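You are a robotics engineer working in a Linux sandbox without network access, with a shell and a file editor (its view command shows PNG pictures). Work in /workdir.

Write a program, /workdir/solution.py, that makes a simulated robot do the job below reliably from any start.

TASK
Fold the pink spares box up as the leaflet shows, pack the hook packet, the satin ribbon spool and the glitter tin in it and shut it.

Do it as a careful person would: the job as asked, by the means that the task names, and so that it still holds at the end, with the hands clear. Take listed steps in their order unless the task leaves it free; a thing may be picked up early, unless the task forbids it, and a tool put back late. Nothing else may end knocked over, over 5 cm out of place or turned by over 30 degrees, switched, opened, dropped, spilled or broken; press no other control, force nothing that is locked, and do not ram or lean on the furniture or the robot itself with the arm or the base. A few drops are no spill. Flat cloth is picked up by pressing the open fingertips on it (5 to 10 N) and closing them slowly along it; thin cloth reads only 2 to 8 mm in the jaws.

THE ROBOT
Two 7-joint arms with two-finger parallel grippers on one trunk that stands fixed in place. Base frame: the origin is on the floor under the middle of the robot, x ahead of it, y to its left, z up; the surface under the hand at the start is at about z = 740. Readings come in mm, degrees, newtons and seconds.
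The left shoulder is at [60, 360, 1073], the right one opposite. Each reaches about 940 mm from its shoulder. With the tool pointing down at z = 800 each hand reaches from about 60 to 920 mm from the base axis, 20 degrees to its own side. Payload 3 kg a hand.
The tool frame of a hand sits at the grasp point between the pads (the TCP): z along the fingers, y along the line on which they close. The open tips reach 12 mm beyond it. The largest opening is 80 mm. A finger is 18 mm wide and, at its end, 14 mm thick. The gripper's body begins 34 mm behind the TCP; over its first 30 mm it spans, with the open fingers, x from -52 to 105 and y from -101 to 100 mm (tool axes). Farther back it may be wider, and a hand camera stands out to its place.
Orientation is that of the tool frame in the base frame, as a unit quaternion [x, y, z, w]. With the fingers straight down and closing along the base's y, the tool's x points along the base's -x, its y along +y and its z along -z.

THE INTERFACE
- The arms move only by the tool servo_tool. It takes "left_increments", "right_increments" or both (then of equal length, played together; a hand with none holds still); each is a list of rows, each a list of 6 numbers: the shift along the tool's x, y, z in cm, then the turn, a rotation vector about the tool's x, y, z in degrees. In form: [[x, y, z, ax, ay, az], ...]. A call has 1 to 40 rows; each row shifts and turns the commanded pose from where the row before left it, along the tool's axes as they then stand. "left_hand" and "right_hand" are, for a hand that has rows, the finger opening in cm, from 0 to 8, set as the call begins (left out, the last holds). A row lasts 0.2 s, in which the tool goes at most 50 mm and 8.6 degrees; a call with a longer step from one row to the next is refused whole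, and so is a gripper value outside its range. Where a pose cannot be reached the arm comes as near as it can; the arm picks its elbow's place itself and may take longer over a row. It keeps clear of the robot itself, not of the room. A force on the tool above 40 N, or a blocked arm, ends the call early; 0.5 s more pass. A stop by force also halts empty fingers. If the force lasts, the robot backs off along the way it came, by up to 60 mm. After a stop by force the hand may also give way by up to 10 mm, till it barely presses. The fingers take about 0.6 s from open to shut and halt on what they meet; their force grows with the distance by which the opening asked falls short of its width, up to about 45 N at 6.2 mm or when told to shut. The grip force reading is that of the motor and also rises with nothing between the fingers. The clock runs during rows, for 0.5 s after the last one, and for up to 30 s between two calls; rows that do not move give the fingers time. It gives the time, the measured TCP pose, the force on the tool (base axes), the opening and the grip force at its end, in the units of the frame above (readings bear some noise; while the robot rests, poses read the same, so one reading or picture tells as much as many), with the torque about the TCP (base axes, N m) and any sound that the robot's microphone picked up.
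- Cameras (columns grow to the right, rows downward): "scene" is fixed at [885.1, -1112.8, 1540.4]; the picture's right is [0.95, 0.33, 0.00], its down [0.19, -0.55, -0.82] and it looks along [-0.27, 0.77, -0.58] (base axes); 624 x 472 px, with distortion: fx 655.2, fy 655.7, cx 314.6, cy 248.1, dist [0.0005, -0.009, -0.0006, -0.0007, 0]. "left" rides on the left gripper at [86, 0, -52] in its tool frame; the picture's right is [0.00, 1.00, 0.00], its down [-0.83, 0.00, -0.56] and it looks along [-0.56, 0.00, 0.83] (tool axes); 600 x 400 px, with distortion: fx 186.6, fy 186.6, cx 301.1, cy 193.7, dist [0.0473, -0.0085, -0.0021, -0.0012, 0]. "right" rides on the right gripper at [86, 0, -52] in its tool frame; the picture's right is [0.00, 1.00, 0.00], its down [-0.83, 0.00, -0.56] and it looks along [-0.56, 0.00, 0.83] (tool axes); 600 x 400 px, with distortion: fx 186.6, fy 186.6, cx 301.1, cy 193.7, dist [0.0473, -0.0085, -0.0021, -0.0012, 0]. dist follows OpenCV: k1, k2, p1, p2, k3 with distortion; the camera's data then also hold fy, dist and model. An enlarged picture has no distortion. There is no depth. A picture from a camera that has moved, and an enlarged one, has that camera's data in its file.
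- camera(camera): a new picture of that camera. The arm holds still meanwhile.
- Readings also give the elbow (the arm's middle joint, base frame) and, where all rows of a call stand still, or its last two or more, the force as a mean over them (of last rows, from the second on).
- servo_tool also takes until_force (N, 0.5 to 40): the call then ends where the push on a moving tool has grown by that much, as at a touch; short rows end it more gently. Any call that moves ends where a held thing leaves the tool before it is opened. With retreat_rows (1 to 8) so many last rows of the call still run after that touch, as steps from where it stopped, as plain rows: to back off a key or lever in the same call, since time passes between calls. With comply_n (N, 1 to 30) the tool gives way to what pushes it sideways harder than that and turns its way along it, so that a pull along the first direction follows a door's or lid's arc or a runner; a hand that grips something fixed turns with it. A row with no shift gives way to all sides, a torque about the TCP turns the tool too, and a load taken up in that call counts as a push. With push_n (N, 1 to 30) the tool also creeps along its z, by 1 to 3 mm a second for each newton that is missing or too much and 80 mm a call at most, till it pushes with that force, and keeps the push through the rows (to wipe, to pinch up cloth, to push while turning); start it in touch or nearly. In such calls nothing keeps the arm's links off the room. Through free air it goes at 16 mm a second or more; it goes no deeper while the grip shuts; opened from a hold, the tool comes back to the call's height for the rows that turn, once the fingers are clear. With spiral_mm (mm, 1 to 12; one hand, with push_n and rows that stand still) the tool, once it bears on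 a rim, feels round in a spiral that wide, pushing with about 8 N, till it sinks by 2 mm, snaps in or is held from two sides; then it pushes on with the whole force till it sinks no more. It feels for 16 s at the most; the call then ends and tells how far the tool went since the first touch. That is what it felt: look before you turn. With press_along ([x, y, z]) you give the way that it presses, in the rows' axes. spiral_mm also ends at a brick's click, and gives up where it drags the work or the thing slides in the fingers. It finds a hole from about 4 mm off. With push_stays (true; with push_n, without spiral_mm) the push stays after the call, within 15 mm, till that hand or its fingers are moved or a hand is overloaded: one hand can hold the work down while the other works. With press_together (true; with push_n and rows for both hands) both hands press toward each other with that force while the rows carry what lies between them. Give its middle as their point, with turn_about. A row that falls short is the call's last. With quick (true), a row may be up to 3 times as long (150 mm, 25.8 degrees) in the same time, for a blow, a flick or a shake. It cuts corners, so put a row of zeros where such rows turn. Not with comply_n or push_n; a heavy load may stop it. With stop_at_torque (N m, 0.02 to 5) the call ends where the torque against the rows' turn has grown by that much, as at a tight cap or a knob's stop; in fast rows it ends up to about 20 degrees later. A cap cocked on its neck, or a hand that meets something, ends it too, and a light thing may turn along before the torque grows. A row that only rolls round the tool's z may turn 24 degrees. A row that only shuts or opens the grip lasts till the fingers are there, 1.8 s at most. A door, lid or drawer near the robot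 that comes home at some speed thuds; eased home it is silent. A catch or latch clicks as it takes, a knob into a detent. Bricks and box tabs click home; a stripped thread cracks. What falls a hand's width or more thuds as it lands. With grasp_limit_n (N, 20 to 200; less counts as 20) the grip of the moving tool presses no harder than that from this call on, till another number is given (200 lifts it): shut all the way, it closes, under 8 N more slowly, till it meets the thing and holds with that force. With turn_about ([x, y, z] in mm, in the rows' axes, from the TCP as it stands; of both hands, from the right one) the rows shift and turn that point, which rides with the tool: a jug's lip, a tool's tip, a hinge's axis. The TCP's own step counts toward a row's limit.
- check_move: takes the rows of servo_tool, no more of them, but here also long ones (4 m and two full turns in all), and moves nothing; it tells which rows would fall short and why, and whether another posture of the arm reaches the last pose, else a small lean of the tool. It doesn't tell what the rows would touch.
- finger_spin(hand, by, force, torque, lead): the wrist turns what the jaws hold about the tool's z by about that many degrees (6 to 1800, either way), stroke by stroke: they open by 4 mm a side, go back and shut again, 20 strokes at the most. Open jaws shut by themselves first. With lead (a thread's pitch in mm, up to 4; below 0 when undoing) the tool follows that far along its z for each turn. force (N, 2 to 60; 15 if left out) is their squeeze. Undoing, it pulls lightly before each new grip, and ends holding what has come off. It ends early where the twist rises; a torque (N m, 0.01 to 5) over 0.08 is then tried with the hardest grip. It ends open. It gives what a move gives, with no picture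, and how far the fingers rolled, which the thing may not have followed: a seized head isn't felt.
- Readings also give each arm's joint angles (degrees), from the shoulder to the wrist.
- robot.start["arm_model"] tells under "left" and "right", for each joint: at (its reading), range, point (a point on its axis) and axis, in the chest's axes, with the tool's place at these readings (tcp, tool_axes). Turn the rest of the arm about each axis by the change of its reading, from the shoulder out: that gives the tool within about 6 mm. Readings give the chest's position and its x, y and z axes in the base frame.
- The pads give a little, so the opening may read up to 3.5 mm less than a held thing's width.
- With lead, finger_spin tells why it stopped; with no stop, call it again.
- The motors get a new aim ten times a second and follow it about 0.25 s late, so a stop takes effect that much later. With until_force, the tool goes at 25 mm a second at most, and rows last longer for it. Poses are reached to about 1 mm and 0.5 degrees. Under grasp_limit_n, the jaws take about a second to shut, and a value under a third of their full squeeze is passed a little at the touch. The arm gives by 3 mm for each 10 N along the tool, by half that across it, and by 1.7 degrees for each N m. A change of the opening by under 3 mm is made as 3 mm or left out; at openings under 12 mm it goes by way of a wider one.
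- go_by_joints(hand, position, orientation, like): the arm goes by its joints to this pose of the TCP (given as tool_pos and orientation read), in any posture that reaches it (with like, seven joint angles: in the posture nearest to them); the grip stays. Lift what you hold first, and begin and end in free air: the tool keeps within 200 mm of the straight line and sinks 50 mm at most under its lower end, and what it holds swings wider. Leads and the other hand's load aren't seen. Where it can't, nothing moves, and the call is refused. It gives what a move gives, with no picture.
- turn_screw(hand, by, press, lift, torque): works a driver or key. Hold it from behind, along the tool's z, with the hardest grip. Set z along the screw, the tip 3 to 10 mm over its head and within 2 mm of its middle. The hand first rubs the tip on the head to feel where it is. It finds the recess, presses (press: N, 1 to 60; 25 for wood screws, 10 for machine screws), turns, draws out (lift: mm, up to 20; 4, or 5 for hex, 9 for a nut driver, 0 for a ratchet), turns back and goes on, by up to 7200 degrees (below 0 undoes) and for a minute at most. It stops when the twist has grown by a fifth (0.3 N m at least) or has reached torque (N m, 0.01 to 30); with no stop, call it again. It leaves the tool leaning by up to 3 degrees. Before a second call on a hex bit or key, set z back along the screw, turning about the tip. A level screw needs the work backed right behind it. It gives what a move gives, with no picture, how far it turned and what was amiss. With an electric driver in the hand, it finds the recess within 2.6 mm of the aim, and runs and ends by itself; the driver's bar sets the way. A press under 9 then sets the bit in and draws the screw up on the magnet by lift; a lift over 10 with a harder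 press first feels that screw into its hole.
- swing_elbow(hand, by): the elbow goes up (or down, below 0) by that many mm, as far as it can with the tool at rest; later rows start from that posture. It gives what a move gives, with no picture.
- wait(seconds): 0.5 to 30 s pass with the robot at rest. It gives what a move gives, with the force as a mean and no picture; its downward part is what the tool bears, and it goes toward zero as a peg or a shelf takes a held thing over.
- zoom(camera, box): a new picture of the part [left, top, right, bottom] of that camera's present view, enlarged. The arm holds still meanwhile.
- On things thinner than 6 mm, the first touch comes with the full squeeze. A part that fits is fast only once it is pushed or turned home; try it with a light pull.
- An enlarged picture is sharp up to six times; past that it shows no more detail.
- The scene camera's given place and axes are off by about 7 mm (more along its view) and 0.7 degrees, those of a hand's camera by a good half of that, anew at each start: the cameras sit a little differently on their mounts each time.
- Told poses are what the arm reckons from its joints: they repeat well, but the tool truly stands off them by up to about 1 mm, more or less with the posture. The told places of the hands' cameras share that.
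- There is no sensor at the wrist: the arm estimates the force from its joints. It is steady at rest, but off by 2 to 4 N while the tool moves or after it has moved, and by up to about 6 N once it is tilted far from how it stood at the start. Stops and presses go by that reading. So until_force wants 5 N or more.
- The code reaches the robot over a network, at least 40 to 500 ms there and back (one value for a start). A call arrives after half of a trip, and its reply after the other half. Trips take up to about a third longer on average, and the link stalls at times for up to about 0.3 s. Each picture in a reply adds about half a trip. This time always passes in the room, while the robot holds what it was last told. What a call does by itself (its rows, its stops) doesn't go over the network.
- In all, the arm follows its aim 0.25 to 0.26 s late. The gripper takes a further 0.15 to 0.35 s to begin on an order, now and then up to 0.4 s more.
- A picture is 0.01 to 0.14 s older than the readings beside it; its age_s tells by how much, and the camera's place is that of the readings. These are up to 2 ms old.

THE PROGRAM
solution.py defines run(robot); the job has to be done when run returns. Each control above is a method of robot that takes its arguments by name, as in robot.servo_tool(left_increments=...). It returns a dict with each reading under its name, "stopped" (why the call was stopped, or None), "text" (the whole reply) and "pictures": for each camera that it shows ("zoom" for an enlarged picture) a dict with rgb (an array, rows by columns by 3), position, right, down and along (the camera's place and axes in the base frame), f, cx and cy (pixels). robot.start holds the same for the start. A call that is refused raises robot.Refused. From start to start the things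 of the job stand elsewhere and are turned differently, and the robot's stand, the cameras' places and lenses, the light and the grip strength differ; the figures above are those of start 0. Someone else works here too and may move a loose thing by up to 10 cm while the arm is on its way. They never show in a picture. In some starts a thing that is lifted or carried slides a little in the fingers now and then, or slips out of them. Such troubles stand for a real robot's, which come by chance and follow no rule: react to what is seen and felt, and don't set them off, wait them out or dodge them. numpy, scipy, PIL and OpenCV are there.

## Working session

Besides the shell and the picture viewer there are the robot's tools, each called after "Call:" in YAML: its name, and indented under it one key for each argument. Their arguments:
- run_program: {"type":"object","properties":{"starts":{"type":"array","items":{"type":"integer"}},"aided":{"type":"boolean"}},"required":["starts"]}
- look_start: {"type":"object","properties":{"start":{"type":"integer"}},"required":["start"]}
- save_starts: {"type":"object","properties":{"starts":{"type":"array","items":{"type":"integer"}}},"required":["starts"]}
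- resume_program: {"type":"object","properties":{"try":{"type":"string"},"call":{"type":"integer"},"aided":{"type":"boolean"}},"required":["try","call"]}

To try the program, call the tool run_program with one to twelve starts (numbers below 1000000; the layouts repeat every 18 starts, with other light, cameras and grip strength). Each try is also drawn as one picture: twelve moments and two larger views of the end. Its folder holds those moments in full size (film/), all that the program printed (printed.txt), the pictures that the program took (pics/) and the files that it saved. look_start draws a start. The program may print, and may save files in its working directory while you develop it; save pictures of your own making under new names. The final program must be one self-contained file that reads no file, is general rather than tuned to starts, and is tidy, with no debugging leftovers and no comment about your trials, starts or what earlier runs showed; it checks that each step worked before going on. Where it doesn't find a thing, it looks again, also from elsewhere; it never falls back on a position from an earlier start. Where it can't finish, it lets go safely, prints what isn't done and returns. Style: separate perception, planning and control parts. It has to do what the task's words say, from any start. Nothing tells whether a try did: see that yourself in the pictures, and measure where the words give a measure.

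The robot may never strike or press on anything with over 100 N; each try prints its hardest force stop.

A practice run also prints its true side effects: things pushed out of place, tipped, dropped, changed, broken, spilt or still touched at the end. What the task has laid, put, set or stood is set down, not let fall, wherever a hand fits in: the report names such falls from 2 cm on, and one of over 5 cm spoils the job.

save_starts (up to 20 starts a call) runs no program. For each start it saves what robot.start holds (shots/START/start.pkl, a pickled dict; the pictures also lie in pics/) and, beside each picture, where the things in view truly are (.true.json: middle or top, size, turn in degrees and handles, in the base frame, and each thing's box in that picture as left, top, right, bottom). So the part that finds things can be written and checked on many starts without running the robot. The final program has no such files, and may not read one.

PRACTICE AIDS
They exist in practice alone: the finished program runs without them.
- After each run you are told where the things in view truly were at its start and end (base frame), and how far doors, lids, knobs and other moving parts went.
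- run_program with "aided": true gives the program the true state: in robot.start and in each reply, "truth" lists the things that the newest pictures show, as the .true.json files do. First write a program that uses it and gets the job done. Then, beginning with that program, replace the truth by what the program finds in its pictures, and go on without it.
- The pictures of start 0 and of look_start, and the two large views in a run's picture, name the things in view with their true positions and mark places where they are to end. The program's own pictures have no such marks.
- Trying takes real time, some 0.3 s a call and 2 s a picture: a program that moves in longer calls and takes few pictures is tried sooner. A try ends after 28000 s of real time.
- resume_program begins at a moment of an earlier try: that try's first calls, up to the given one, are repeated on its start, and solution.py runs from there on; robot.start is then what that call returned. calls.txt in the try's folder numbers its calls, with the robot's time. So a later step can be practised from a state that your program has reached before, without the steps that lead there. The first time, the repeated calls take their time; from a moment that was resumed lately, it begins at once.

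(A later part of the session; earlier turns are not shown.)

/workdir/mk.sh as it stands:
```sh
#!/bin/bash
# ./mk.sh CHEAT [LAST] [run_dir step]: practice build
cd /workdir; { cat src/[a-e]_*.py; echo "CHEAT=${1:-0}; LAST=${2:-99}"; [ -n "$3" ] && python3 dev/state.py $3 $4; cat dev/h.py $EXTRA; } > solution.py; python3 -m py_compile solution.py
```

```bash
cd /workdir && cat src/d_ctrl.py dev/h.py
```

```text
# ======================================================================== control: the hands

GIVE = vec(0.15, 0.15, 0.3)     # how far the tool yields to a force along its axes, in mm/N


def row(a, b):
    """The servo row that leads from one pose to another."""
    turn = Rotation.from_matrix(a[1].T @ b[1]).as_rotvec(degrees=True)
    return np.concatenate([a[1].T @ (b[0] - a[0]) / 10, turn]).tolist()


class Hands:
    """Moves the arms and keeps their latest readings."""

    def __init__(self, robot, planner):
        self.robot, self.planner = robot, planner
        self.reading = dict(robot.start)
        self.aim = {hand: self.pose(hand) for hand in HANDS}
        self.holding = None

    def note(self, reply):
        self.reading.update(reply)
        return reply

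    def pose(self, hand):
        return tool_pose(self.reading, hand)

    def width(self, hand):
        return self.reading[hand + '_grip_width']

    def joints(self, hand):
        return np.array(self.reading[hand + '_joint angles'], float)

    def force(self, hand):
        return np.array(self.reading[hand + '_ft_force'], float)

    def wait(self, seconds):
        self.note(self.robot.wait(seconds=seconds))

    def servo(self, hand, poses, opening=None, step=36, turn=8, **options):
        """Takes a hand through poses (base frame). Tells whether it got to the last one."""
        path = [self.aim[hand]]
        for pose in poses:
            path += between(path[-1], pose, step, turn)
        if opening is not None:
            options[hand + '_hand'] = opening / 10
        done, jolts = 0, 0
        while done < len(path) - 1:
            part = [self.aim[hand]] + path[done + 1:done + 41]
            options[hand + '_increments'] = [row(a, b) for a, b in zip(part, part[1:])]
            reply = self.note(self.robot.servo_tool(**options))
            if reply['stopped'] or any('out of reach' in name for name in reply):
                self.aim[hand] = self.pose(hand)
                jolts += 1
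                if 'limit' in (reply['stopped'] or ''):
                    self.press_again(other(hand))
                if not reply['stopped'] or 'until_force' in options or jolts > 1:
                    return False
                nearest = np.argmin([np.linalg.norm(p - self.aim[hand][0]) for p, _ in part])
                path = [self.aim[hand]] + between(self.aim[hand], part[nearest], step, turn) + path[done + nearest + 1:]
                done = 0
            else:
                done += len(part) - 1
                self.aim[hand] = part[-1]
        return True

    def travel(self, hand, q, box, pace=60):
        if np.abs(q - self.joints(hand)).max() < 0.3:
            return True
        stops, clear = self.planner.route(hand, self.joints(hand), q, self.joints(other(hand)), box)
        return clear and all(self.go(hand, stop, pace) for stop in stops)

    def bring(self, choice, box, pace=60):
        """Takes a hand to the start of its stroke, after parking the other one if that is idle and in the way."""
        hand, idle = choice.hand, other(choice.hand)
        if self.holding is None:
            self.travel(idle, self.planner.out_of_the_way(choice, self.joints(hand), self.joints(idle)), box)
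        return self.travel(hand, choice.postures[0], box, pace)

    def go(self, hand, q, pace):
        """Takes an arm to a posture. The servo does not steer the elbow, so that is set on the way if need be."""
        arm = self.planner.arms[hand]
        poses, reached = arm.trip(self.joints(hand), q)
        if np.abs(reached - q).max() > 14:
            for share in (0.6, 0.3, 0.0):
                waypoint = q + (1 - share) * (self.planner.park(q) - q) * vec(1, 1, 0, 1, 0, 1, 0)
                if self.go_by_joints(hand, waypoint):
                    break
            poses, reached = arm.trip(self.joints(hand), q)
        return self.servo(hand, poses, step=pace, turn=pace / 3.75, quick=True) or self.go_by_joints(hand, q)

    def go_by_joints(self, hand, q):
        p, R, _, _ = self.planner.arms[hand].forward(q[None])
        try:
            reply = self.note(self.robot.go_by_joints(hand=hand, position=p[0].tolist(), like=q.tolist(),
                                                      orientation=Rotation.from_matrix(R[0]).as_quat().tolist()))
        except self.robot.Refused:
            return False
        self.aim[hand] = self.pose(hand) if reply['stopped'] else (p[0], R[0])
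        return True

    def follow(self, hand, box, legs):
        """Plays the legs of a stroke. What a push feels of the card shifts the box for the legs after it."""
        for leg in legs:
            options = dict(leg.options)
            dwell, push, press, snap, release, _ = (options.pop(name, None) for name in ('dwell', 'push', 'press', 'snap', 'release', 'hold'))
            if release:
                self.let_go()
            if push is not None:
                push = box.R @ push
                options.update(push_n=float(np.linalg.norm(push)), press_along=(self.aim[hand][1].T @ unit(push)).tolist())
            if not self.servo(hand, [box.place(k) for k in leg.keys], leg.opening, **options):
                return False
            if push is not None:
                box.origin = box.origin + self.crept(hand, push)
            if press is not None:
                self.press(hand, box.R @ press, rows=22)
            if snap is not None:
                self.snap(hand, box.R @ snap)
            if dwell:
                self.wait(dwell)
        return True

    def snap(self, hand, toward):
        """Presses the pinched front wall down with the palm, rocking the hand a little, till its tabs click; then lets go."""
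        (p, R), sunk = self.aim[hand], 0.0
        for i in range(12):
            sunk += np.clip((35 - self.force(hand)[2]) / 3.5, 0, 6)
            self.servo(hand, [(p - sunk * Z, leaned(R, toward, min(i, 4 + i // 8)))] * (2 if i < 3 else 8))
            if 'click' in self.reading['text']:
                break
        self.servo(hand, [(p - (sunk - 5) * Z, R)], 34)
        self.aim[hand] = self.pose(hand)

    def back_off(self, hand, opening=None):
        """Gets a hand clear after a stroke that was cut short."""
        p, R = self.aim[hand] = self.pose(hand)
        if opening is not None:
            self.servo(hand, [(p, R)], opening)
            p, R = self.aim[hand] = self.pose(hand)
        self.servo(hand, [(p + 8 * Z - gap * R[:, 2], R) for gap in (0, 25, max(TABLE_Z + HOVER - p[2], 40))])

    def crept(self, hand, force):
        """How far a push has taken the hand along its force. The aim is put right by that."""
        p, R = self.aim[hand]
        give = R @ (GIVE * (R.T @ force))
        shift = unit(force) * (unit(force) @ (self.pose(hand)[0] + give - p))
        self.aim[hand] = p + shift, R
        return shift

    def press(self, hand, force, rows, shift=0.0, **options):
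        p, R = self.aim[hand]
        self.aim[hand] = p + shift, R
        options[hand + '_increments'] = [row((p, R), self.aim[hand])] + [[0] * 6] * (rows - 1)
        self.note(self.robot.servo_tool(push_n=float(np.linalg.norm(force)), press_along=(R.T @ unit(force)).tolist(), **options))
        self.crept(hand, force)

    def hold(self, box, choice):
        """Presses the box on the table and leaves the push standing."""
        if not self.follow(choice.hand, box, choice.legs):
            return False
        self.holding, self.foothold = choice, self.pose(choice.hand)[0]
        self.press_again(choice.hand)
        return abs(self.pose(choice.hand)[0][2] - box.place(choice.legs[0].keys[-1])[0][2]) < 7

    def press_again(self, hand):
        """Renews the push of a holding hand. The arm yields sideways under it, and that is taken back."""
        if self.holding is not None and self.holding.hand == hand:
            force = self.holding.legs[0].options['hold']
            self.press(hand, -force * Z, rows=4)
            drift = self.foothold - self.pose(hand)[0] + GIVE[0] * self.force(hand)
            self.press(hand, -force * Z, rows=3, shift=np.clip(drift, -6, 6) * vec(1, 1, 0), push_stays=True)

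    def let_go(self):
        if self.holding is not None:
            hand, self.holding = self.holding.hand, None
            p, R = self.aim[hand]
            self.servo(hand, [(p + height * Z - gap * R[:, 2], R) for height, gap in ((5, 0), (16, 0), (16, 16), (16, HOVER - 14))])
            self.aim[hand] = self.pose(hand)

# ---- practice harness
import pickle, time, traceback, base64, zlib
np.set_printoptions(precision=1,suppress=True,linewidth=250)
NAMES={'left side':'side-','right side':'side+','left front ear':'front ear-','right front ear':'front ear+','left back ear':'back ear-','right back ear':'back ear+','front wall':'front','wall top':'top','inner wall':'inner','back wall':'back','lid':'lid','lid flap':'flap','left lid wing':'wing-','right lid wing':'wing+'}
def short(n): return n.replace('front ear','fe').replace('back ear','be').replace('side','s').replace('wing','w')
def iv(v): return '['+' '.join(f'{x:.0f}' for x in np.ravel(v))+']'
class Spy:
    def __init__(s,robot): s.r=robot; s.start=dict(robot.start); s.Refused=robot.Refused; s.T={}; s.fresh={}; s.n=0; s.t=0; s.take(robot.start); s.t0=time.time(); s.pics={}
    def take(s,r):
        tr=r.get('truth'); s.t=r.get('time',s.t)
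        if tr:
            things=tr['things'] if isinstance(tr,dict) and 'things' in tr else tr
            if isinstance(things,dict): things=[t for v in things.values() for t in (v['things'] if isinstance(v,dict) else v)]
            s.fresh={}
            for t in things:
                n=t['name'].replace('pink spares box ',''); s.T[NAMES.get(n,n)]=t; s.fresh[NAMES.get(n,n)]=t
    def angles(s): return {k:t['now'] for k,t in s.fresh.items() if 'now' in t}
    def ang(s): return ' '.join(f'{short(k)}={v:.0f}' for k,v in sorted(s.angles().items()) if abs(v)>1.5)
    def box(s,angles):
        if 'pink spares box' not in s.fresh: return None
        t=s.fresh['pink spares box']; b=Box(*t['centre'][:2],t['yaw'],{**angles,**s.angles()}); A=[];B=[]
        for n,(R,tt) in panel_frames(b.angles).items():
            if n in s.fresh and n in('side+','side-','front','back','lid','flap') and (PANELS[n].parent=='base' or PANELS[n].parent in s.fresh): A.append((R@PANELS[n].hinge+tt)[:2]); B.append(s.fresh[n]['pivot'][:2])
        if len(A)>=2:
            A=np.array(A+[[0,0]]);B=np.array(B+[t['centre'][:2]]); a=A-A.mean(0); c=B-B.mean(0)
            yaw=np.degrees(np.arctan2((a[:,0]*c[:,1]-a[:,1]*c[:,0]).sum(),(a*c).sum())); o=B.mean(0)-rot(Z,yaw)[:2,:2]@A.mean(0); b=Box(*o,yaw,b.angles)
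        return b
    def __getattr__(s,name):
        f=getattr(s.r,name)
        def call(**k):
            s.n+=1
            try: r=f(**k)
            except s.Refused as e:
                s.say(name,'REFUSED',str(e)[:90]); raise
            s.take(r)
            if name not in('camera','zoom','check_move'):
                h=k.get('hand') or ('left' if 'left_increments' in k else 'right'); bx=s.T.get('pink spares box',{})
                odd=((r['stopped'] or '').replace('the force on the tool passed its limit','F').split('(the readings')[0][:110]+' '.join(kk[:30]+':'+str(v)[:90] for kk,v in r.items() if 'out of reach' in kk or kk=='heard'))
                print(s.n,f"{r['time']:.0f}s",name[:2],h[0],len(k.get(h+'_increments',[])),iv(s.job.box.from_world(np.array(r[h+'_tool_pos'])) if s.job.box else r[h+'_tool_pos']),'F',iv(s.job.box.R.T@r[h+'_ft_force'] if s.job.box else 0),f"w{r[h+'_grip_width']:.0f}",odd,'|',iv([*bx.get('centre',[0,0])[:2],bx.get('yaw',0)]),s.ang(),file=open('calls.log','a'))
                if odd: s.say('!',h[0],odd)
            return r
        return call
    def say(s,*a):
        for f in('log.txt','calls.log'): print(f'#{s.n} {s.t:.0f}s',*a,file=open(f,'a'))
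def plain(b): return None if b is None else (*b.origin[:2],b.yaw,dict(b.angles),b.origin[2])
def keep(**k): pickle.dump(k,open('data.pkl','ab'))
def wrap(cls,name):
    def deco(f):
        old=getattr(cls,name); setattr(cls,name,lambda *a,**k:f(old,*a,**k))
    return deco
def run(robot):
    spy=Spy(robot); say=spy.say
    if 'STATE' in globals(): S=pickle.loads(zlib.decompress(base64.b64decode(STATE))); spy.start={**S['start'],**spy.start}; spy.n=S['n']
    job=spy.job=Job(spy); cloud=[]; keep(kind='start',start={k:v for k,v in spy.start.items() if k not in('pictures','truth')})
    @wrap(Eyes,'view')
    def _(old,E,hand):
        r=E.hands.note(spy.camera(camera=hand)); pic=r['pictures'][hand]; v=View(pic,E.mounts[hand],E.planner.bulk(E.hands.reading)); v.n=spy.n; v.truth=spy.angles(); v.true=spy.box({})
        keep(kind='view',n=spy.n,hand=hand,pic={**pic,'rgb':cv2.imencode('.jpg',pic['rgb'],[cv2.IMWRITE_JPEG_QUALITY,98,cv2.IMWRITE_JPEG_SAMPLING_FACTOR,cv2.IMWRITE_JPEG_SAMPLING_FACTOR_444])[1]},reading={k:x for k,x in E.hands.reading.items() if k[:4] in('left','righ')},true=plain(v.true),things={k:spy.fresh[k] for k in SHAPES if k in spy.fresh})
        return v
    @wrap(Eyes,'track')
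    def _(old,E,hands,creases=()):
        exp=E.box; views=old(E,hands,creases); est=E.box; A={k:x for v in views for k,x in v.truth.items()}; tb=next((v.true for v in views if v.true),None); tb=tb and tb.changed({**exp.angles,**A})
        keep(kind='track',views=[v.n for v in views],expected=plain(exp),creases=list(creases),true=plain(tb),seen=A,mounts=E.mounts,est=plain(est))
        off=est.apart(tb) if tb else 0; bad=[k for k in set(creases)|set(A) if k in A and abs(A[k]-est.angles.get(k,0))>7]
        if creases or off>3.5 or est.apart(exp)>5: say('  see',''.join(h[0] for h in hands),f'moved {est.apart(exp):.0f} off {off:.1f} fit {misfit(views,est):.2f}',*[f"{short(k)} {est.angles.get(k,0):.0f}/{A.get(k,np.nan):.0f}" for k in list(creases)[:3]+[k for k in bad if k not in list(creases)[:3]]])
        if CHEAT and tb: E.box=(est if off<3.5 else tb).changed(tb.angles)
        return views
    @wrap(Eyes,'map_room')
    def _(old,E,sets,views):
        global furnish
        f=furnish
        def g(p,*a): cloud[:]=[p[np.unique(np.round(p/4),axis=0,return_index=True)[1]].astype(np.float32)]; return f(p,*a)
        furnish=g; old(E,sets,views); furnish=f; tb=spy.box({})
        say('room',len(views),f'off {E.box.apart(tb) if tb else -1:.1f}',iv([*E.box.origin[:2],E.box.yaw]),*[k[0]+iv(t.foot[:2]-spy.T.get(k,{'centre':np.zeros(3)})['centre'][:2]) for k,t in E.planner.room.things.items()],len(E.planner.room.fixtures))
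        pickle.dump(({k:v for k,v in spy.start.items() if k not in('pictures','truth')},cloud[0],plain(E.box)[:3],{k:(t.foot,t.yaw) for k,t in E.planner.room.things.items()}),open('world.pkl','wb'))
    @wrap(Eyes,'spot')
    def _(old,E,views,name,middle,half):
        ok=old(E,views,name,middle,half); t=E.planner.room.things.get(name); say('  spot',name[:4],ok,*([iv(t.foot[:2]),iv(spy.T[name]['centre']) if name in spy.T else ''] if ok else [])); keep(kind='spot',views=[v.n for v in views],name=name,middle=middle); return ok
    @wrap(Eyes,'in_box')
    def _(old,E,views,name):
        t=old(E,views,name); say('  in box',name[:4],t and iv(t.foot[:2]),iv(E.box.from_world(np.array(spy.T[name]['centre'],float))) if name in spy.T else ''); keep(kind='in_box',views=[v.n for v in views],name=name,box=plain(E.box)); return t
    @wrap(Job,'make')
    def _(old,J,stroke): say(stroke.what.upper()); return old(J,stroke)
    @wrap(Job,'follow')
    def _(old,J,c,out):
        h=J.hands.holding; ok=old(J,c,out); say(f'  {"ok" if ok else "FAILED"} {c.hand[0]} cost {c.cost:.0f}',*(['hold',iv(h.legs[0].keys[-1].p[:2]),iv(10*h.legs[0].keys[-1].R[:,0])] if h else [])); return ok
    @wrap(Hands,'travel')
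    def _(old,H,hand,*a):
        ok=old(H,hand,*a)
        if not ok:
            P=H.planner; arm=P.arms[hand]; stops,_=P.route(hand,H.joints(hand),a[0],H.joints(other(hand)),a[1]); q=np.concatenate([np.linspace(x,y,17) for x,y in zip([H.joints(hand)]+stops,stops)]); B=arm.balls(q)
            st=P.arms[other(hand)].balls(H.joints(other(hand))[None]); g=np.array([gap_between(x[None],st)[0] for x in B]); r=(P.room.distance(B)-ARM_RADII).min(1); c=(distance_to_card(a[1].from_world(B),a[1].angles)-ARM_RADII).min(1)
            say('  NO WAY',hand,len(stops),*[f'{n} {x[0]:.0f}/{x.min():.0f}@{x.argmin()}/{x[-1]:.0f}' for n,x in(('arm',g),('room',r),('card',c))],iv(H.joints(hand)),iv(a[0]),iv(H.joints(other(hand))))
        return ok
    @wrap(Planner,'better_place')
    def _(old,P,box,strain):
        t=time.time(); m=old(P,box,strain)
        if m or time.time()-t>15: say('MOVE',*([iv(m[0][:2]),m[1]] if m else ['none']),f'{time.time()-t:.0f}s')
        return m
    @wrap(Planner,'transfer')
    def _(old,P,*a):
        r=old(P,*a); spy.transfer=r; return r
    @wrap(Job,'pick')
    def _(old,J,name):
        say('PICK',name); r=old(J,name); say('  ',r and r[:2],f'cost {spy.transfer.cost:.0f}',r and J.hands.width(r[0])); return r
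    count=[0]
    def step(old,J,what):
        count[0]+=1
        if 'STATE' in globals() and count[0]<S['count']: return
        if count[0]>LAST: raise Unfinished('practice stop')
        H=J.hands; h=H.holding
        keep(kind='state',n=spy.n,count=count[0],start={k:v for k,v in spy.start.items() if k not in('pictures','truth')},mounts=J.eyes.mounts,box=plain(J.box),cloud=cloud[0],flat=spy.flat,things={k:(t.foot,t.yaw) for k,t in J.planner.room.things.items()},packed={k:(t.foot,t.yaw) for k,t in J.packed.items()},layout=J.layout,aim=H.aim,holding=h and h.hand,reading={k:x for k,x in H.reading.items() if k[:4] in('left','righ')})
        print(f'#{spy.n} step {count[0]} real {time.time()-spy.t0:.0f}',file=open('calls.log','a')); return old(J,what)
    wrap(Job,'do')(step); wrap(Job,'pack')(step)
    @wrap(Eyes,'survey')
    def _(old,E):
        if 'STATE' not in globals():
            ok=old(E); spy.flat=(plain(E.box),{k:(t.foot,t.yaw) for k,t in E.planner.room.things.items()}) if ok else None; return ok
        J=job; E.mounts=S['mounts']; E.box=Box(*S['box']); cloud[:]=[S['cloud']]; spy.flat=S['flat']; T=lambda d:{k:Thing(k,*v) for k,v in d.items()}
        J.planner.room=furnish(S['cloud'].astype(float),Box(*S['flat'][0]),T(S['flat'][1])); J.planner.room.things=T(S['things']); J.packed=T(S['packed']); J.layout=S['layout']; J.hands.aim=S['aim']; J.hands.reading={**S['reading'],**J.hands.reading}
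        if S['holding']: J.hands.holding=Choice(0,S['holding'],[Leg([Key(np.zeros(3),np.eye(3),{})],0,{'hold':20})],None); J.hands.let_go()
        return True
    try: job.run(); say('DONE',spy.ang())
    except (Unfinished,robot.Refused) as e: say('UNFINISHED',e); print('unfinished',e)
    except Exception: say('CRASH',traceback.format_exc()[-900:])
    job.withdraw(); say('end real',round(time.time()-spy.t0))
```

```bash
cd /workdir && cat src/e_job.py; cat dev/state.py
```

```text
# ======================================================================== control: looking

WORKSPACE = vec(660, 0, TABLE_Z)
GOOD_FIT, GOOD_MATCH = 0.09, 0.45


class Eyes:
    """Takes pictures with the hands' cameras and keeps what they tell of the box and the room."""

    def __init__(self, robot, hands, planner):
        self.robot, self.hands, self.planner = robot, hands, planner
        self.mounts = {hand: np.zeros(6) for hand in HANDS}
        self.box = None

    def view(self, hand):
        reply = self.hands.note(self.robot.camera(camera=hand))
        return View(reply['pictures'][hand], self.mounts[hand], self.planner.bulk(self.hands.reading))

    def stereo(self, hand):
        """Four views from places close to where the hand is."""
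        p, R = self.hands.aim[hand]
        inward, views = self.planner.arms[hand].inward * Y, [self.view(hand)]
        for shift in (-45 * X, 45 * (inward - X), 45 * inward + 25 * Z):
            self.hands.servo(hand, [(p + shift, R)])
            views.append(self.view(hand))
        return views

    def view_from_above(self, hand, target, angle, height, lean=0):
        """A view of a point of the box's frame in a list, which is empty if the hand cannot get there."""
        choice = self.planner.alone(self.box, view_ways(target, angle + vec(0, 25, -25, 60, -60), height, lean), (hand,))
        return [self.view(hand)] if choice.cost < FORBIDDEN and self.hands.bring(choice, self.box) else []

    def survey(self):
        """Finds the blank, the room and the things, and sets the cameras right by the blank's outline."""
        sets = [self.stereo(hand) for hand in HANDS]
        views = sets[0] + sets[1]
        box = search_box(views[::2], Box(*WORKSPACE[:2], 0), 420, np.arange(0, 360, 5.0))
        self.box = fit_box(views, box, calibrate=True, reaches=(12, 8, 4, 3))[0]
        if np.median([mismatch(view, self.box) for view in views]) > GOOD_FIT:
            return False
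        self.map_room(sets, views)
        for hand, (angle, height, lean) in itertools.product(HANDS, ((180, 170, 0), (270, 160, 20), (0, 190, 0), (90, 190, 15))):
            views += [view for view in self.view_from_above(hand, 20 * Y, angle, height, lean) if mismatch(view, self.box) < GOOD_FIT]
        self.box = fit_box(views, self.box, calibrate=True, reaches=(5, 3, 2.5))[0]
        self.map_room(sets, views)
        return True

    def map_room(self, sets, views):
        points = confirmed([stereo_points(group[k:] + group[:k]) for group in sets for k in (0, 2)])
        self.planner.room = furnish(points, self.box, {})
        found = {name: find_thing(views, name, WORKSPACE, 420, 3.0, self.open_table) for name in SHAPES}
        self.planner.room = furnish(points, self.box, {name: thing for name, (thing, match) in found.items() if match > GOOD_MATCH})

    def open_table(self, spots):
        """Where a thing could lie."""
        room = self.planner.room
        return np.all([room.on_table(spots) > -60] + [block.distance(spots) > 10 for block in room.fixtures if isinstance(block, Block)], 0)

    def track(self, hands, creases=()):
        """Looks at the box: where it stands now, and how the given creases have come out."""
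        views = [self.view(hand) for hand in hands]
        self.box = follow_box(views, self.box, creases)
        return views

    def spot(self, views, name, middle, half):
        """Looks for a thing around a point of the table and enters it in the room."""
        thing, match = find_thing(views, name, middle, half, 3.0, self.open_table)
        if match > GOOD_MATCH:
            self.planner.room.things[name] = find_thing(views, name, thing.foot, 6, 1.0, self.open_table)[0]
        return match > GOOD_MATCH

    def search(self, name):
        """Looks for a thing from above one place of the table after another."""
        for place, hand in itertools.product(((620, 0), (620, -250), (620, 250), (450, -100)), HANDS):
            views = self.view_from_above(hand, self.box.from_world(vec(*place, TABLE_Z)), 180 - self.box.yaw, 260)
            if views and self.spot(views, name, WORKSPACE, 420):
                return
        raise Unfinished(f'the {name} is nowhere to be seen')

    def in_box(self, views, name):
        """The thing, in the box's frame, if it is seen lying in the box."""
        def inside(spots):
            return (np.abs(self.box.from_world(spots)[..., :2] - (0, 1.5)) < (70, 43)).all(-1)

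        thing, match = find_thing(views, name, self.box.origin + CARD * Z, 90, 2.0, inside)
        return Thing(name, self.box.from_world(thing.foot), thing.yaw - self.box.yaw) if match > GOOD_MATCH - 0.1 else None


# ======================================================================== control: the job

TRIES = 4


class Job:
    """Folds, packs and shuts the box. Each step is checked by looking, and made again if it has not come out."""

    def __init__(self, robot):
        self.planner = Planner(robot.start)
        self.hands = Hands(robot, self.planner)
        self.eyes = Eyes(robot, self.hands, self.planner)
        self.packed, self.layout = {}, 0
        self.to_do = ['fold the box', *[f'pack the {name}' for name in SHAPES], 'shut the box']

    @property
    def box(self):
        return self.eyes.box

    def run(self):
        if not any(self.eyes.survey() for _ in range(2)):
            raise Unfinished('the flat box is nowhere to be seen')
        for strokes in folding_steps():
            self.do(strokes)
        self.to_do.pop(0)
        for name in SHAPES:
            self.pack(name)
            self.to_do.pop(0)
        self.do(SHUT)
        self.to_do.pop(0)

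    def withdraw(self):
        self.hands.let_go()
        if self.planner.room is not None:
            for hand in HANDS:
                self.hands.travel(hand, self.planner.park(self.hands.joints(hand)), self.box)

    def do(self, strokes):
        """Makes a row of strokes, each time the first one that the box still needs."""
        self.planner.failures.clear()
        for attempt in range(len(strokes) + TRIES + 1):
            rest = list(itertools.dropwhile(lambda stroke: self.box.angles.get(stroke.crease, 0) >= stroke.least, strokes))
            if not rest:
                return
            if attempt < len(strokes) + TRIES:
                if attempt == 0 or self.planner.failures:
                    self.make_room(lambda box, limit: self.planner.strain(box, rest, limit))
                self.make(rest[0])
        raise Unfinished(f'could not {rest[0].what}')

    def make_room(self, strain):
        """Slides the box to a better place if the arms would be too cramped or stretched where it stands."""
        for _ in range(TRIES):
            move = self.planner.better_place(self.box, strain)
            if move is None:
                return
            shift, turn, choice = move
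            self.hands.let_go()
            if self.approach(choice):
                self.follow(choice, self.box.changed(shift=shift, turn=turn))
                self.eyes.track([choice.hand])
                return

    def approach(self, choice):
        """Brings a hand to the start of its stroke and looks. Tells whether the box is still where the stroke was planned."""
        planned = self.box
        if not self.hands.bring(choice, self.box):
            self.planner.failures.append(choice)
            return False
        self.eyes.track([choice.hand])
        return self.box.apart(planned) < 9

    def follow(self, choice, outcome):
        """Makes a stroke, and expects the box to come out in a certain way."""
        if self.hands.follow(choice.hand, self.box.changed(), choice.legs):
            self.eyes.box = outcome
            return True
        self.hands.back_off(choice.hand, 30 if any('grasp_limit_n' in leg.options for leg in choice.legs) else None)
        self.planner.failures.append(choice)
        return False

    def take_hold(self, stroke):
        """Has one hand hold the box down for a stroke."""
        for _ in range(TRIES):
            hold, present = self.planner.pair(self.box, stroke.ways(self.box.angles), stroke.holds, self.hands.holding).hold, self.hands.holding
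            if hold is None:
                return False
            if present is not None and hold.legs is present.legs and hold.hand == present.hand:
                return True
            self.hands.let_go()
            if self.approach(hold):
                if self.hands.hold(self.box, hold):
                    return True
                self.planner.failures.append(hold)
                self.hands.holding = None
                self.hands.back_off(hold.hand)
        return False

    def make(self, stroke):
        if not self.take_hold(stroke):
            self.hands.let_go()
            self.planner.failures.append(None)
            return
        holder = self.hands.holding.hand
        work = self.planner.beside(self.box, stroke.ways(self.box.angles), other(holder), self.hands.joints(holder))
        if work.cost < FORBIDDEN and self.approach(work):
            self.follow(work, self.box.changed(stroke.leaves))
            self.eyes.track(HANDS, list(stroke.leaves))
        if self.box.angles.get(stroke.crease, 0) < stroke.least:
            self.planner.failures += [work, self.hands.holding]
            self.hands.let_go()

    def pack(self, name):
        self.hands.let_go()
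        self.planner.failures.clear()
        for _ in range(2 * TRIES):
            if name not in self.planner.room.things:
                self.eyes.search(name)
            held = self.pick(name)
            if held:
                views = self.put(name, *held)
                thing = self.eyes.in_box(views, name)
                if thing is None:
                    views += self.eyes.view_from_above(held[0], np.zeros(3), 270, 170)
                    thing = self.eyes.in_box(views, name)
                if thing is not None:
                    self.packed[name] = thing
                    return
                self.eyes.spot(views, name, WORKSPACE, 420)
        raise Unfinished(f'could not get the {name} into the box')

    def plan_transfer(self, name):
        def strain(box, limit):
            return min(max(self.planner.transfer(box, things[name], self.packed.values(), self.layout).cost - 2 * COMFORTABLE, 0), limit)

        things = self.planner.room.things
        self.make_room(strain)
        transfer = self.planner.transfer(self.box, things[name], self.packed.values(), self.layout)
        if transfer.cost >= FORBIDDEN:
            raise Unfinished(f'the {name} cannot be reached, or has no room in the box')
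        return transfer

    def pick(self, name):
        """Takes a thing up. Gives the hand, the grip and the places for it, or None if that has to be tried again."""
        things = self.planner.room.things
        _, grip, pick, slots = self.plan_transfer(name)
        if not self.hands.bring(pick, self.box):
            self.planner.failures.append(pick)
            return None
        expected = things.pop(name)
        if not self.eyes.spot([self.eyes.view(pick.hand)], name, expected.foot, 130) or not things[name].near(expected):
            return None
        pick = self.planner.alone(self.box, like(pick, pick_ways(self.box, things[name], grip)), (pick.hand,), but=name)
        if pick.cost >= FORBIDDEN or not self.follow(pick, self.box):
            return None
        if abs(self.hands.width(pick.hand) - SHAPES[name][grip.across]) > 6:
            self.put_back(pick)
            return None
        del things[name]
        if name == PACKET:
            self.layout = grip.across
        return pick.hand, grip, slots

    def put_back(self, pick):
        """Lets go of whatever a poor grip has taken up, at the level of the table."""
        self.planner.failures.append(pick)
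        self.hands.servo(pick.hand, [self.box.place(raised(pick.legs[2].keys[0], h)) for h in (25, 2)], until_force=10)
        self.hands.back_off(pick.hand, pick.legs[0].opening)

    def put(self, name, hand, grip, slots):
        """Carries a thing to the box and sets it down. Gives a view of the box after that."""
        for _ in range(TRIES):
            place = self.planner.alone(self.box, place_ways(self.box.angles, grip, slots), (hand,), states=[self.box.angles])
            planned = self.box
            arrived = self.hands.bring(place, self.box, pace=35)
            self.eyes.track([hand])
            if self.hands.width(hand) < SHAPES[name][grip.across] - 8:
                self.hands.back_off(hand, WIDE)
                break
            if arrived and self.box.apart(planned) < 9:
                self.hands.follow(hand, self.box, [place.legs[0]._replace(opening=None)] + place.legs[1:])
                break
            self.planner.failures += [] if arrived else [place]
        return self.eyes.track([hand])


def run(robot):
    job = Job(robot)
    try:
        job.run()
    except (Unfinished, robot.Refused) as trouble:
        print(f'Stopped: {trouble}. Not done: {", ".join(job.to_do)}.')
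    job.withdraw()
import sys,pickle,zlib,base64
f=open(f'/workdir/runs/{sys.argv[1]}/data.pkl','rb')
while True:
    d=pickle.load(f)
    if d['kind']=='state' and d['count']==int(sys.argv[2]): break
print('STATE=',base64.b64encode(zlib.compress(pickle.dumps(d)))); print('resume at call',d['n'],file=sys.stderr)
```

```bash
cd /workdir && ./mk.sh 1
```

```text
(no output)
```

Call:
run_program:
  starts: [1,13,3,4]
  aided: true

```text
start 1: the program ran to its end; ended at 682 s after 327 calls; force stops 2, the hardest at 40 N; side effects: none; picture: runs/058_start1/film.png
truly, at the start (base frame, mm): pink spares box middle [542.0, 85.0, 741.0], turned 68.0 degrees; hook packet middle [822.0, 257.0, 749.0], turned 169.0 degrees; pink spares box inside top [540.0, 85.0, 743.0], turned 68.0 degrees; satin ribbon spool middle [524.0, 282.0, 749.0], turned 26.0 degrees; glitter tin middle [732.0, 210.0, 749.0], turned 6.0 degrees; box leaflet middle [590.0, 434.0, 873.0], turned 0.0 degrees; pink spares box left side middle [500.0, -20.0, 741.0], turned to -0.0 degrees (shut 90.0, open 0.0); pink spares box left front ear middle [586.0, -54.0, 741.0], turned to -0.0 degrees (shut 90.0, open 0.0); pink spares box left back ear middle [415.0, 15.0, 741.0], turned to 0.0 degrees (shut 90.0, open 0.0); pink spares box front wall middle [627.0, 50.0, 741.0], turned to -0.0 degrees (shut 90.0, open 0.0); pink spares box wall top middle [654.0, 39.0, 741.0], turned to -0.0 degrees (shut 90.0, open 0.0); pink spares box inner wall middle [680.0, 29.0, 741.0], turned to -0.0 degrees (shut 90.0, open 0.0); pink spares box back wall middle [456.0, 119.0, 741.0], turned to -0.0 degrees (shut 90.0, open 0.0); pink spares box left lid wing middle [335.0, 59.0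, 741.0], turned to 0.0 degrees (shut 90.0, open 0.0); pink spares box lid middle [375.0, 151.0, 741.0], turned to -0.0 degrees (shut 90.0, open 0.0); pink spares box right side middle [583.0, 189.0, 741.0], turned to -0.0 degrees (shut 90.0, open 0.0)
truly, at the end (base frame, mm): pink spares box middle [549.0, 90.0, 742.0], turned 68.0 degrees; hook packet middle [822.0, 257.0, 749.0], turned 169.0 degrees; pink spares box inside top [548.0, 90.0, 743.0], turned 68.0 degrees; satin ribbon spool middle [524.0, 282.0, 749.0], turned 26.0 degrees; glitter tin middle [732.0, 210.0, 749.0], turned 6.0 degrees; pink spares box back wall middle [464.0, 125.0, 742.0], turned to -0.0 degrees (shut 90.0, open 0.0); pink spares box right back ear middle [506.0, 217.0, 766.0], turned to -28.8 degrees (shut 90.0, open 0.0); pink spares box inner wall middle [688.0, 33.0, 743.0], turned to 1.0 degrees (shut 90.0, open 0.0); pink spares box left front ear middle [588.0, 10.0, 769.0], turned to 85.0 degrees (shut 90.0, open 0.0); pink spares box wall top middle [661.0, 44.0, 742.0], turned to 0.9 degrees (shut 90.0, open 0.0); pink spares box lid middle [383.0, 158.0, 741.0], turned to 0.0 degrees (shut 90.0, open 0.0); pink spares box front wall middle [635.0, 55.0, 742.0], turned to 0.2 degrees (shut 90.0, open 0.0); pink spares box left back ear middle [429.0, 29.0, 766.0], turned to -28.5 degrees (shut 90.0, open 0.0); pink spares box right front ear middle [633.0, 119.0, 768.0], turned to 84.5 degrees (shut 90.0, open 0.0); pink spares box right side middle [583.0, 171.0, 767.0], turned to 87.0 degrees (shut 90.0, open 0.0); pink spares box right lid wing middle [419.0, 252.0, 742.0], turned to 0.4 degrees (shut 90.0, open 0.0)
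truly, parts that move: pink spares box left side turns from 90 (shut) to 0 (open) degrees: -0 at the start, -0 to 156.2 on the way, 85.8 at the end; pink spares box left front ear turns from 90 (shut) to 0 (open) degrees: -0 at the start, -57.4 to 147.1 on the way, 85 at the end; pink spares box left back ear turns from 90 (shut) to 0 (open) degrees: 0 at the start, -57 to 0.1 on the way, -28.5 at the end; pink spares box front wall turns from 90 (shut) to 0 (open) degrees: -0 at the start, -0.1 to 6.7 on the way, 0.2 at the end; pink spares box wall top turns from 90 (shut) to 0 (open) degrees: -0 at the start, -0 to 14.3 on the way, 0.9 at the end; pink spares box inner wall turns from 90 (shut) to 0 (open) degrees: -0 at the start, -0 to 14.1 on the way, 1 at the end; pink spares box back wall turns from 90 (shut) to 0 (open) degrees: -0 at the start, -1.7 to 0.2 on the way, -0 at the end; pink spares box left lid wing turns from 90 (shut) to 0 (open) degrees: 0 at the start, 0 to 0.4 on the way, 0.3 at the end
unfinished could not prise up the inner

start 13: the program ran to its end; ended at 719 s after 337 calls; force stops 2, the hardest at 40 N; side effects: none; picture: runs/058_start13/film.png
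truly, at the start (base frame, mm): pink spares box middle [622.0, -192.0, 741.0], turned 51.0 degrees; hook packet middle [785.0, -80.0, 749.0], turned -70.0 degrees; pink spares box inside top [621.0, -191.0, 743.0], turned 51.0 degrees; satin ribbon spool middle [731.0, 1.0, 749.0], turned -166.0 degrees; glitter tin middle [866.0, -118.0, 749.0], turned 18.0 degrees; pink spares box left back ear middle [480.0, -220.0, 741.0], turned to 0.0 degrees (shut 90.0, open 0.0); pink spares box left side middle [551.0, -279.0, 741.0], turned to -0.0 degrees (shut 90.0, open 0.0); pink spares box left lid wing middle [417.0, -154.0, 741.0], turned to 0.0 degrees (shut 90.0, open 0.0); pink spares box back wall middle [551.0, -133.0, 741.0], turned to -0.0 degrees (shut 90.0, open 0.0); pink spares box left front ear middle [622.0, -337.0, 741.0], turned to -0.0 degrees (shut 90.0, open 0.0); pink spares box lid middle [484.0, -78.0, 741.0], turned to -0.0 degrees (shut 90.0, open 0.0); pink spares box lid flap middle [420.0, -26.0, 741.0], turned to 0.0 degrees (shut 90.0, open 0.0); pink spares box right lid wing middle [546.0, 2.0, 741.0], turned to 0.0 degrees (shut 90.0, open 0.0); pink spares box front wall middle [693.0, -251.0, 741.0], turned to -0.0 degrees (shut 90.0, open 0.0); pink spares box wall top middle [716.0, -269.0, 741.0], turned to -0.0 degrees (shut 90.0, open 0.0); box leaflet middle [865.0, 102.0, 873.0], turned -45.0 degrees
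truly, at the end (base frame, mm): pink spares box middle [605.0, -172.0, 741.0], turned 55.0 degrees; hook packet middle [785.0, -80.0, 749.0], turned -70.0 degrees; pink spares box inside top [603.0, -171.0, 743.0], turned 55.0 degrees; satin ribbon spool middle [731.0, 1.0, 749.0], turned -166.0 degrees; glitter tin middle [866.0, -118.0, 749.0], turned 18.0 degrees; pink spares box left back ear middle [474.0, -206.0, 766.0], turned to -28.4 degrees (shut 90.0, open 0.0); pink spares box left side middle [554.0, -245.0, 767.0], turned to 85.4 degrees (shut 90.0, open 0.0); pink spares box left front ear middle [625.0, -258.0, 769.0], turned to 84.8 degrees (shut 90.0, open 0.0); pink spares box left lid wing middle [397.0, -151.0, 742.0], turned to 0.4 degrees (shut 90.0, open 0.0); pink spares box back wall middle [529.0, -119.0, 742.0], turned to 0.0 degrees (shut 90.0, open 0.0); pink spares box lid middle [457.0, -70.0, 742.0], turned to -0.0 degrees (shut 90.0, open 0.0); pink spares box front wall middle [680.0, -224.0, 742.0], turned to 0.4 degrees (shut 90.0, open 0.0); pink spares box right front ear middle [692.0, -161.0, 769.0], turned to 84.5 degrees (shut 90.0, open 0.0); pink spares box right side middle [655.0, -99.0, 767.0], turned to 86.6 degrees (shut 90.0, open 0.0); pink spares box wall top middle [704.0, -241.0, 742.0], turned to 0.5 degrees (shut 90.0, open 0.0); pink spares box right back ear middle [590.0, -38.0, 766.0], turned to -28.3 degrees (shut 90.0, open 0.0)
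truly, parts that move: pink spares box left back ear turns from 90 (shut) to 0 (open) degrees: 0 at the start, -57.2 to 0.2 on the way, -28.4 at the end; pink spares box left side turns from 90 (shut) to 0 (open) degrees: -0 at the start, -0.1 to 155.8 on the way, 85.4 at the end; pink spares box left lid wing turns from 90 (shut) to 0 (open) degrees: 0 at the start, 0 to 0.4 on the way, 0.4 at the end; pink spares box back wall turns from 90 (shut) to 0 (open) degrees: -0 at the start, -3.5 to 0.2 on the way, 0 at the end; pink spares box left front ear turns from 90 (shut) to 0 (open) degrees: -0 at the start, -55.1 to 147 on the way, 84.8 at the end; pink spares box lid turns from 90 (shut) to 0 (open) degrees: -0 at the start, -0.1 to 2.5 on the way, -0 at the end; pink spares box lid flap turns from 90 (shut) to 0 (open) degrees: 0 at the start, 0 to 0.3 on the way, 0.3 at the end; pink spares box right lid wing turns from 90 (shut) to 0 (open) degrees: 0 at the start, 0 to 0.4 on the way, 0.4 at the end
unfinished could not prise up the inner

start 3: the program ran to its end; ended at 650 s after 346 calls; force stops 4, the hardest at 40 N; side effects: spares box lid is still touched; picture: runs/058_start3/film.png
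truly, at the start (base frame, mm): pink spares box middle [546.0, -200.0, 741.0], turned 51.0 degrees; hook packet middle [607.0, -2.0, 749.0], turned 135.0 degrees; pink spares box inside top [545.0, -199.0, 743.0], turned 51.0 degrees; satin ribbon spool middle [805.0, -209.0, 749.0], turned -39.0 degrees; glitter tin middle [714.0, -92.0, 749.0], turned 47.0 degrees; box leaflet middle [759.0, 66.0, 873.0], turned -45.0 degrees; pink spares box left side middle [476.0, -288.0, 741.0], turned to -0.0 degrees (shut 90.0, open 0.0); pink spares box right lid wing middle [467.0, -8.0, 741.0], turned to 0.0 degrees (shut 90.0, open 0.0); pink spares box left back ear middle [405.0, -231.0, 741.0], turned to 0.0 degrees (shut 90.0, open 0.0); pink spares box left front ear middle [549.0, -346.0, 741.0], turned to -0.0 degrees (shut 90.0, open 0.0); pink spares box right back ear middle [544.0, -55.0, 741.0], turned to 0.0 degrees (shut 90.0, open 0.0); pink spares box back wall middle [474.0, -143.0, 741.0], turned to -0.0 degrees (shut 90.0, open 0.0); pink spares box front wall middle [618.0, -258.0, 741.0], turned to -0.0 degrees (shut 90.0, open 0.0); pink spares box left lid wing middle [341.0, -165.0, 741.0], turned to 0.0 degrees (shut 90.0, open 0.0); pink spares box wall top middle [641.0, -276.0, 741.0], turned to -0.0 degrees (shut 90.0, open 0.0); pink spares box lid middle [406.0, -88.0, 741.0], turned to -0.0 degrees (shut 90.0, open 0.0)
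truly, at the end (base frame, mm): pink spares box middle [550.0, -175.0, 742.0], turned 49.0 degrees; hook packet middle [607.0, -2.0, 749.0], turned 135.0 degrees; pink spares box inside top [548.0, -174.0, 743.0], turned 49.0 degrees; satin ribbon spool middle [805.0, -209.0, 749.0], turned -39.0 degrees; pink spares box back wall middle [480.0, -115.0, 741.0], turned to 0.0 degrees (shut 90.0, open 0.0); pink spares box lid middle [414.0, -59.0, 741.0], turned to -0.0 degrees (shut 90.0, open 0.0); pink spares box left back ear middle [416.0, -195.0, 766.0], turned to -29.0 degrees (shut 90.0, open 0.0); pink spares box right back ear middle [549.0, -41.0, 766.0], turned to -28.2 degrees (shut 90.0, open 0.0); pink spares box left lid wing middle [346.0, -133.0, 742.0], turned to 0.6 degrees (shut 90.0, open 0.0); pink spares box right lid wing middle [477.0, 20.0, 742.0], turned to 0.3 degrees (shut 90.0, open 0.0); pink spares box left side middle [492.0, -242.0, 767.0], turned to 85.8 degrees (shut 90.0, open 0.0); pink spares box right side middle [607.0, -108.0, 767.0], turned to 85.9 degrees (shut 90.0, open 0.0); pink spares box lid flap middle [351.0, -5.0, 742.0], turned to 0.1 degrees (shut 90.0, open 0.0); pink spares box left front ear middle [561.0, -263.0, 769.0], turned to 84.4 degrees (shut 90.0, open 0.0); pink spares box right front ear middle [638.0, -173.0, 769.0], turned to 84.6 degrees (shut 90.0, open 0.0); pink spares box front wall middle [620.0, -235.0, 742.0], turned to -0.0 degrees (shut 90.0, open 0.0)
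truly, parts that move: pink spares box left side turns from 90 (shut) to 0 (open) degrees: -0 at the start, -0 to 155.2 on the way, 85.8 at the end; pink spares box right lid wing turns from 90 (shut) to 0 (open) degrees: 0 at the start, 0 to 0.3 on the way, 0.3 at the end; pink spares box left back ear turns from 90 (shut) to 0 (open) degrees: 0 at the start, -59.9 to 0.1 on the way, -29 at the end; pink spares box left front ear turns from 90 (shut) to 0 (open) degrees: -0 at the start, -52.3 to 147 on the way, 84.4 at the end; pink spares box right back ear turns from 90 (shut) to 0 (open) degrees: 0 at the start, -56.6 to 0 on the way, -28.2 at the end; pink spares box back wall turns from 90 (shut) to 0 (open) degrees: -0 at the start, -1.9 to 0.2 on the way, 0 at the end; pink spares box front wall turns from 90 (shut) to 0 (open) degrees: -0 at the start, -0 to 5.3 on the way, -0 at the end; pink spares box left lid wing turns from 90 (shut) to 0 (open) degrees: 0 at the start, 0 to 0.6 on the way, 0.6 at the end
unfinished could not prise up the inner

start 4: the program ran to its end; ended at 595 s after 307 calls; force stops 2, the hardest at 40 N; side effects: none; picture: runs/058_start4/film.png
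truly, at the start (base frame, mm): pink spares box middle [534.0, -218.0, 741.0], turned 30.0 degrees; hook packet middle [748.0, -220.0, 749.0], turned -77.0 degrees; pink spares box inside top [533.0, -217.0, 743.0], turned 30.0 degrees; satin ribbon spool middle [588.0, -6.0, 749.0], turned 124.0 degrees; glitter tin middle [697.0, -106.0, 749.0], turned -22.0 degrees; pink spares box right lid wing middle [529.0, -10.0, 741.0], turned to 0.0 degrees (shut 90.0, open 0.0); pink spares box lid flap middle [402.0, 8.0, 741.0], turned to -0.0 degrees (shut 90.0, open 0.0); pink spares box inner wall middle [609.0, -348.0, 741.0], turned to -0.0 degrees (shut 90.0, open 0.0); pink spares box left front ear middle [484.0, -355.0, 741.0], turned to -0.0 degrees (shut 90.0, open 0.0); pink spares box lid middle [444.0, -63.0, 741.0], turned to -0.0 degrees (shut 90.0, open 0.0); pink spares box wall top middle [595.0, -323.0, 741.0], turned to -0.0 degrees (shut 90.0, open 0.0); pink spares box front wall middle [580.0, -298.0, 741.0], turned to -0.0 degrees (shut 90.0, open 0.0); pink spares box right back ear middle [584.0, -83.0, 741.0], turned to 0.0 degrees (shut 90.0, open 0.0); orange reel cap middle [700.0, -509.0, 749.0], turned 45.0 degrees; pink spares box back wall middle [487.0, -139.0, 741.0], turned to -0.0 degrees (shut 90.0, open 0.0); teal bobbin middle [742.0, -467.0, 746.0], turned 45.0 degrees
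truly, at the end (base frame, mm): pink spares box middle [522.0, -208.0, 742.0], turned 31.0 degrees; hook packet middle [748.0, -220.0, 749.0], turned -77.0 degrees; pink spares box inside top [521.0, -206.0, 743.0], turned 31.0 degrees; satin ribbon spool middle [588.0, -6.0, 749.0], turned 124.0 degrees; glitter tin middle [697.0, -106.0, 749.0], turned -22.0 degrees; pink spares box left front ear middle [502.0, -296.0, 771.0], turned to 84.3 degrees (shut 90.0, open 0.0); pink spares box left side middle [444.0, -254.0, 767.0], turned to 80.7 degrees (shut 90.0, open 0.0); pink spares box left back ear middle [387.0, -185.0, 764.0], turned to -29.9 degrees (shut 90.0, open 0.0); pink spares box right front ear middle [606.0, -235.0, 768.0], turned to 84.6 degrees (shut 90.0, open 0.0); pink spares box front wall middle [569.0, -287.0, 742.0], turned to 0.3 degrees (shut 90.0, open 0.0); pink spares box wall top middle [584.0, -312.0, 742.0], turned to 0.8 degrees (shut 90.0, open 0.0); pink spares box inner wall middle [598.0, -337.0, 743.0], turned to 0.9 degrees (shut 90.0, open 0.0); pink spares box right side middle [598.0, -163.0, 767.0], turned to 87.1 degrees (shut 90.0, open 0.0); pink spares box back wall middle [475.0, -128.0, 742.0], turned to -0.0 degrees (shut 90.0, open 0.0); pink spares box left lid wing middle [343.0, -102.0, 742.0], turned to 0.3 degrees (shut 90.0, open 0.0); pink spares box right back ear middle [564.0, -80.0, 766.0], turned to -26.9 degrees (shut 90.0, open 0.0)
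truly, parts that move: pink spares box right lid wing turns from 90 (shut) to 0 (open) degrees: 0 at the start, 0 to 0.4 on the way, 0.4 at the end; pink spares box lid flap turns from 90 (shut) to 0 (open) degrees: -0 at the start, -0 to 0.3 on the way, 0.2 at the end; pink spares box inner wall turns from 90 (shut) to 0 (open) degrees: -0 at the start, -0.3 to 14.2 on the way, 0.9 at the end; pink spares box left front ear turns from 90 (shut) to 0 (open) degrees: -0 at the start, -54.1 to 146.2 on the way, 84.3 at the end; pink spares box lid turns from 90 (shut) to 0 (open) degrees: -0 at the start, -0.1 to 1.4 on the way, -0 at the end; pink spares box wall top turns from 90 (shut) to 0 (open) degrees: -0 at the start, -0.4 to 14.3 on the way, 0.8 at the end; pink spares box front wall turns from 90 (shut) to 0 (open) degrees: -0 at the start, -0 to 5.8 on the way, 0.3 at the end; pink spares box right back ear turns from 90 (shut) to 0 (open) degrees: 0 at the start, -54.5 to 0.1 on the way, -26.9 at the end
unfinished could not prise up the inner
```

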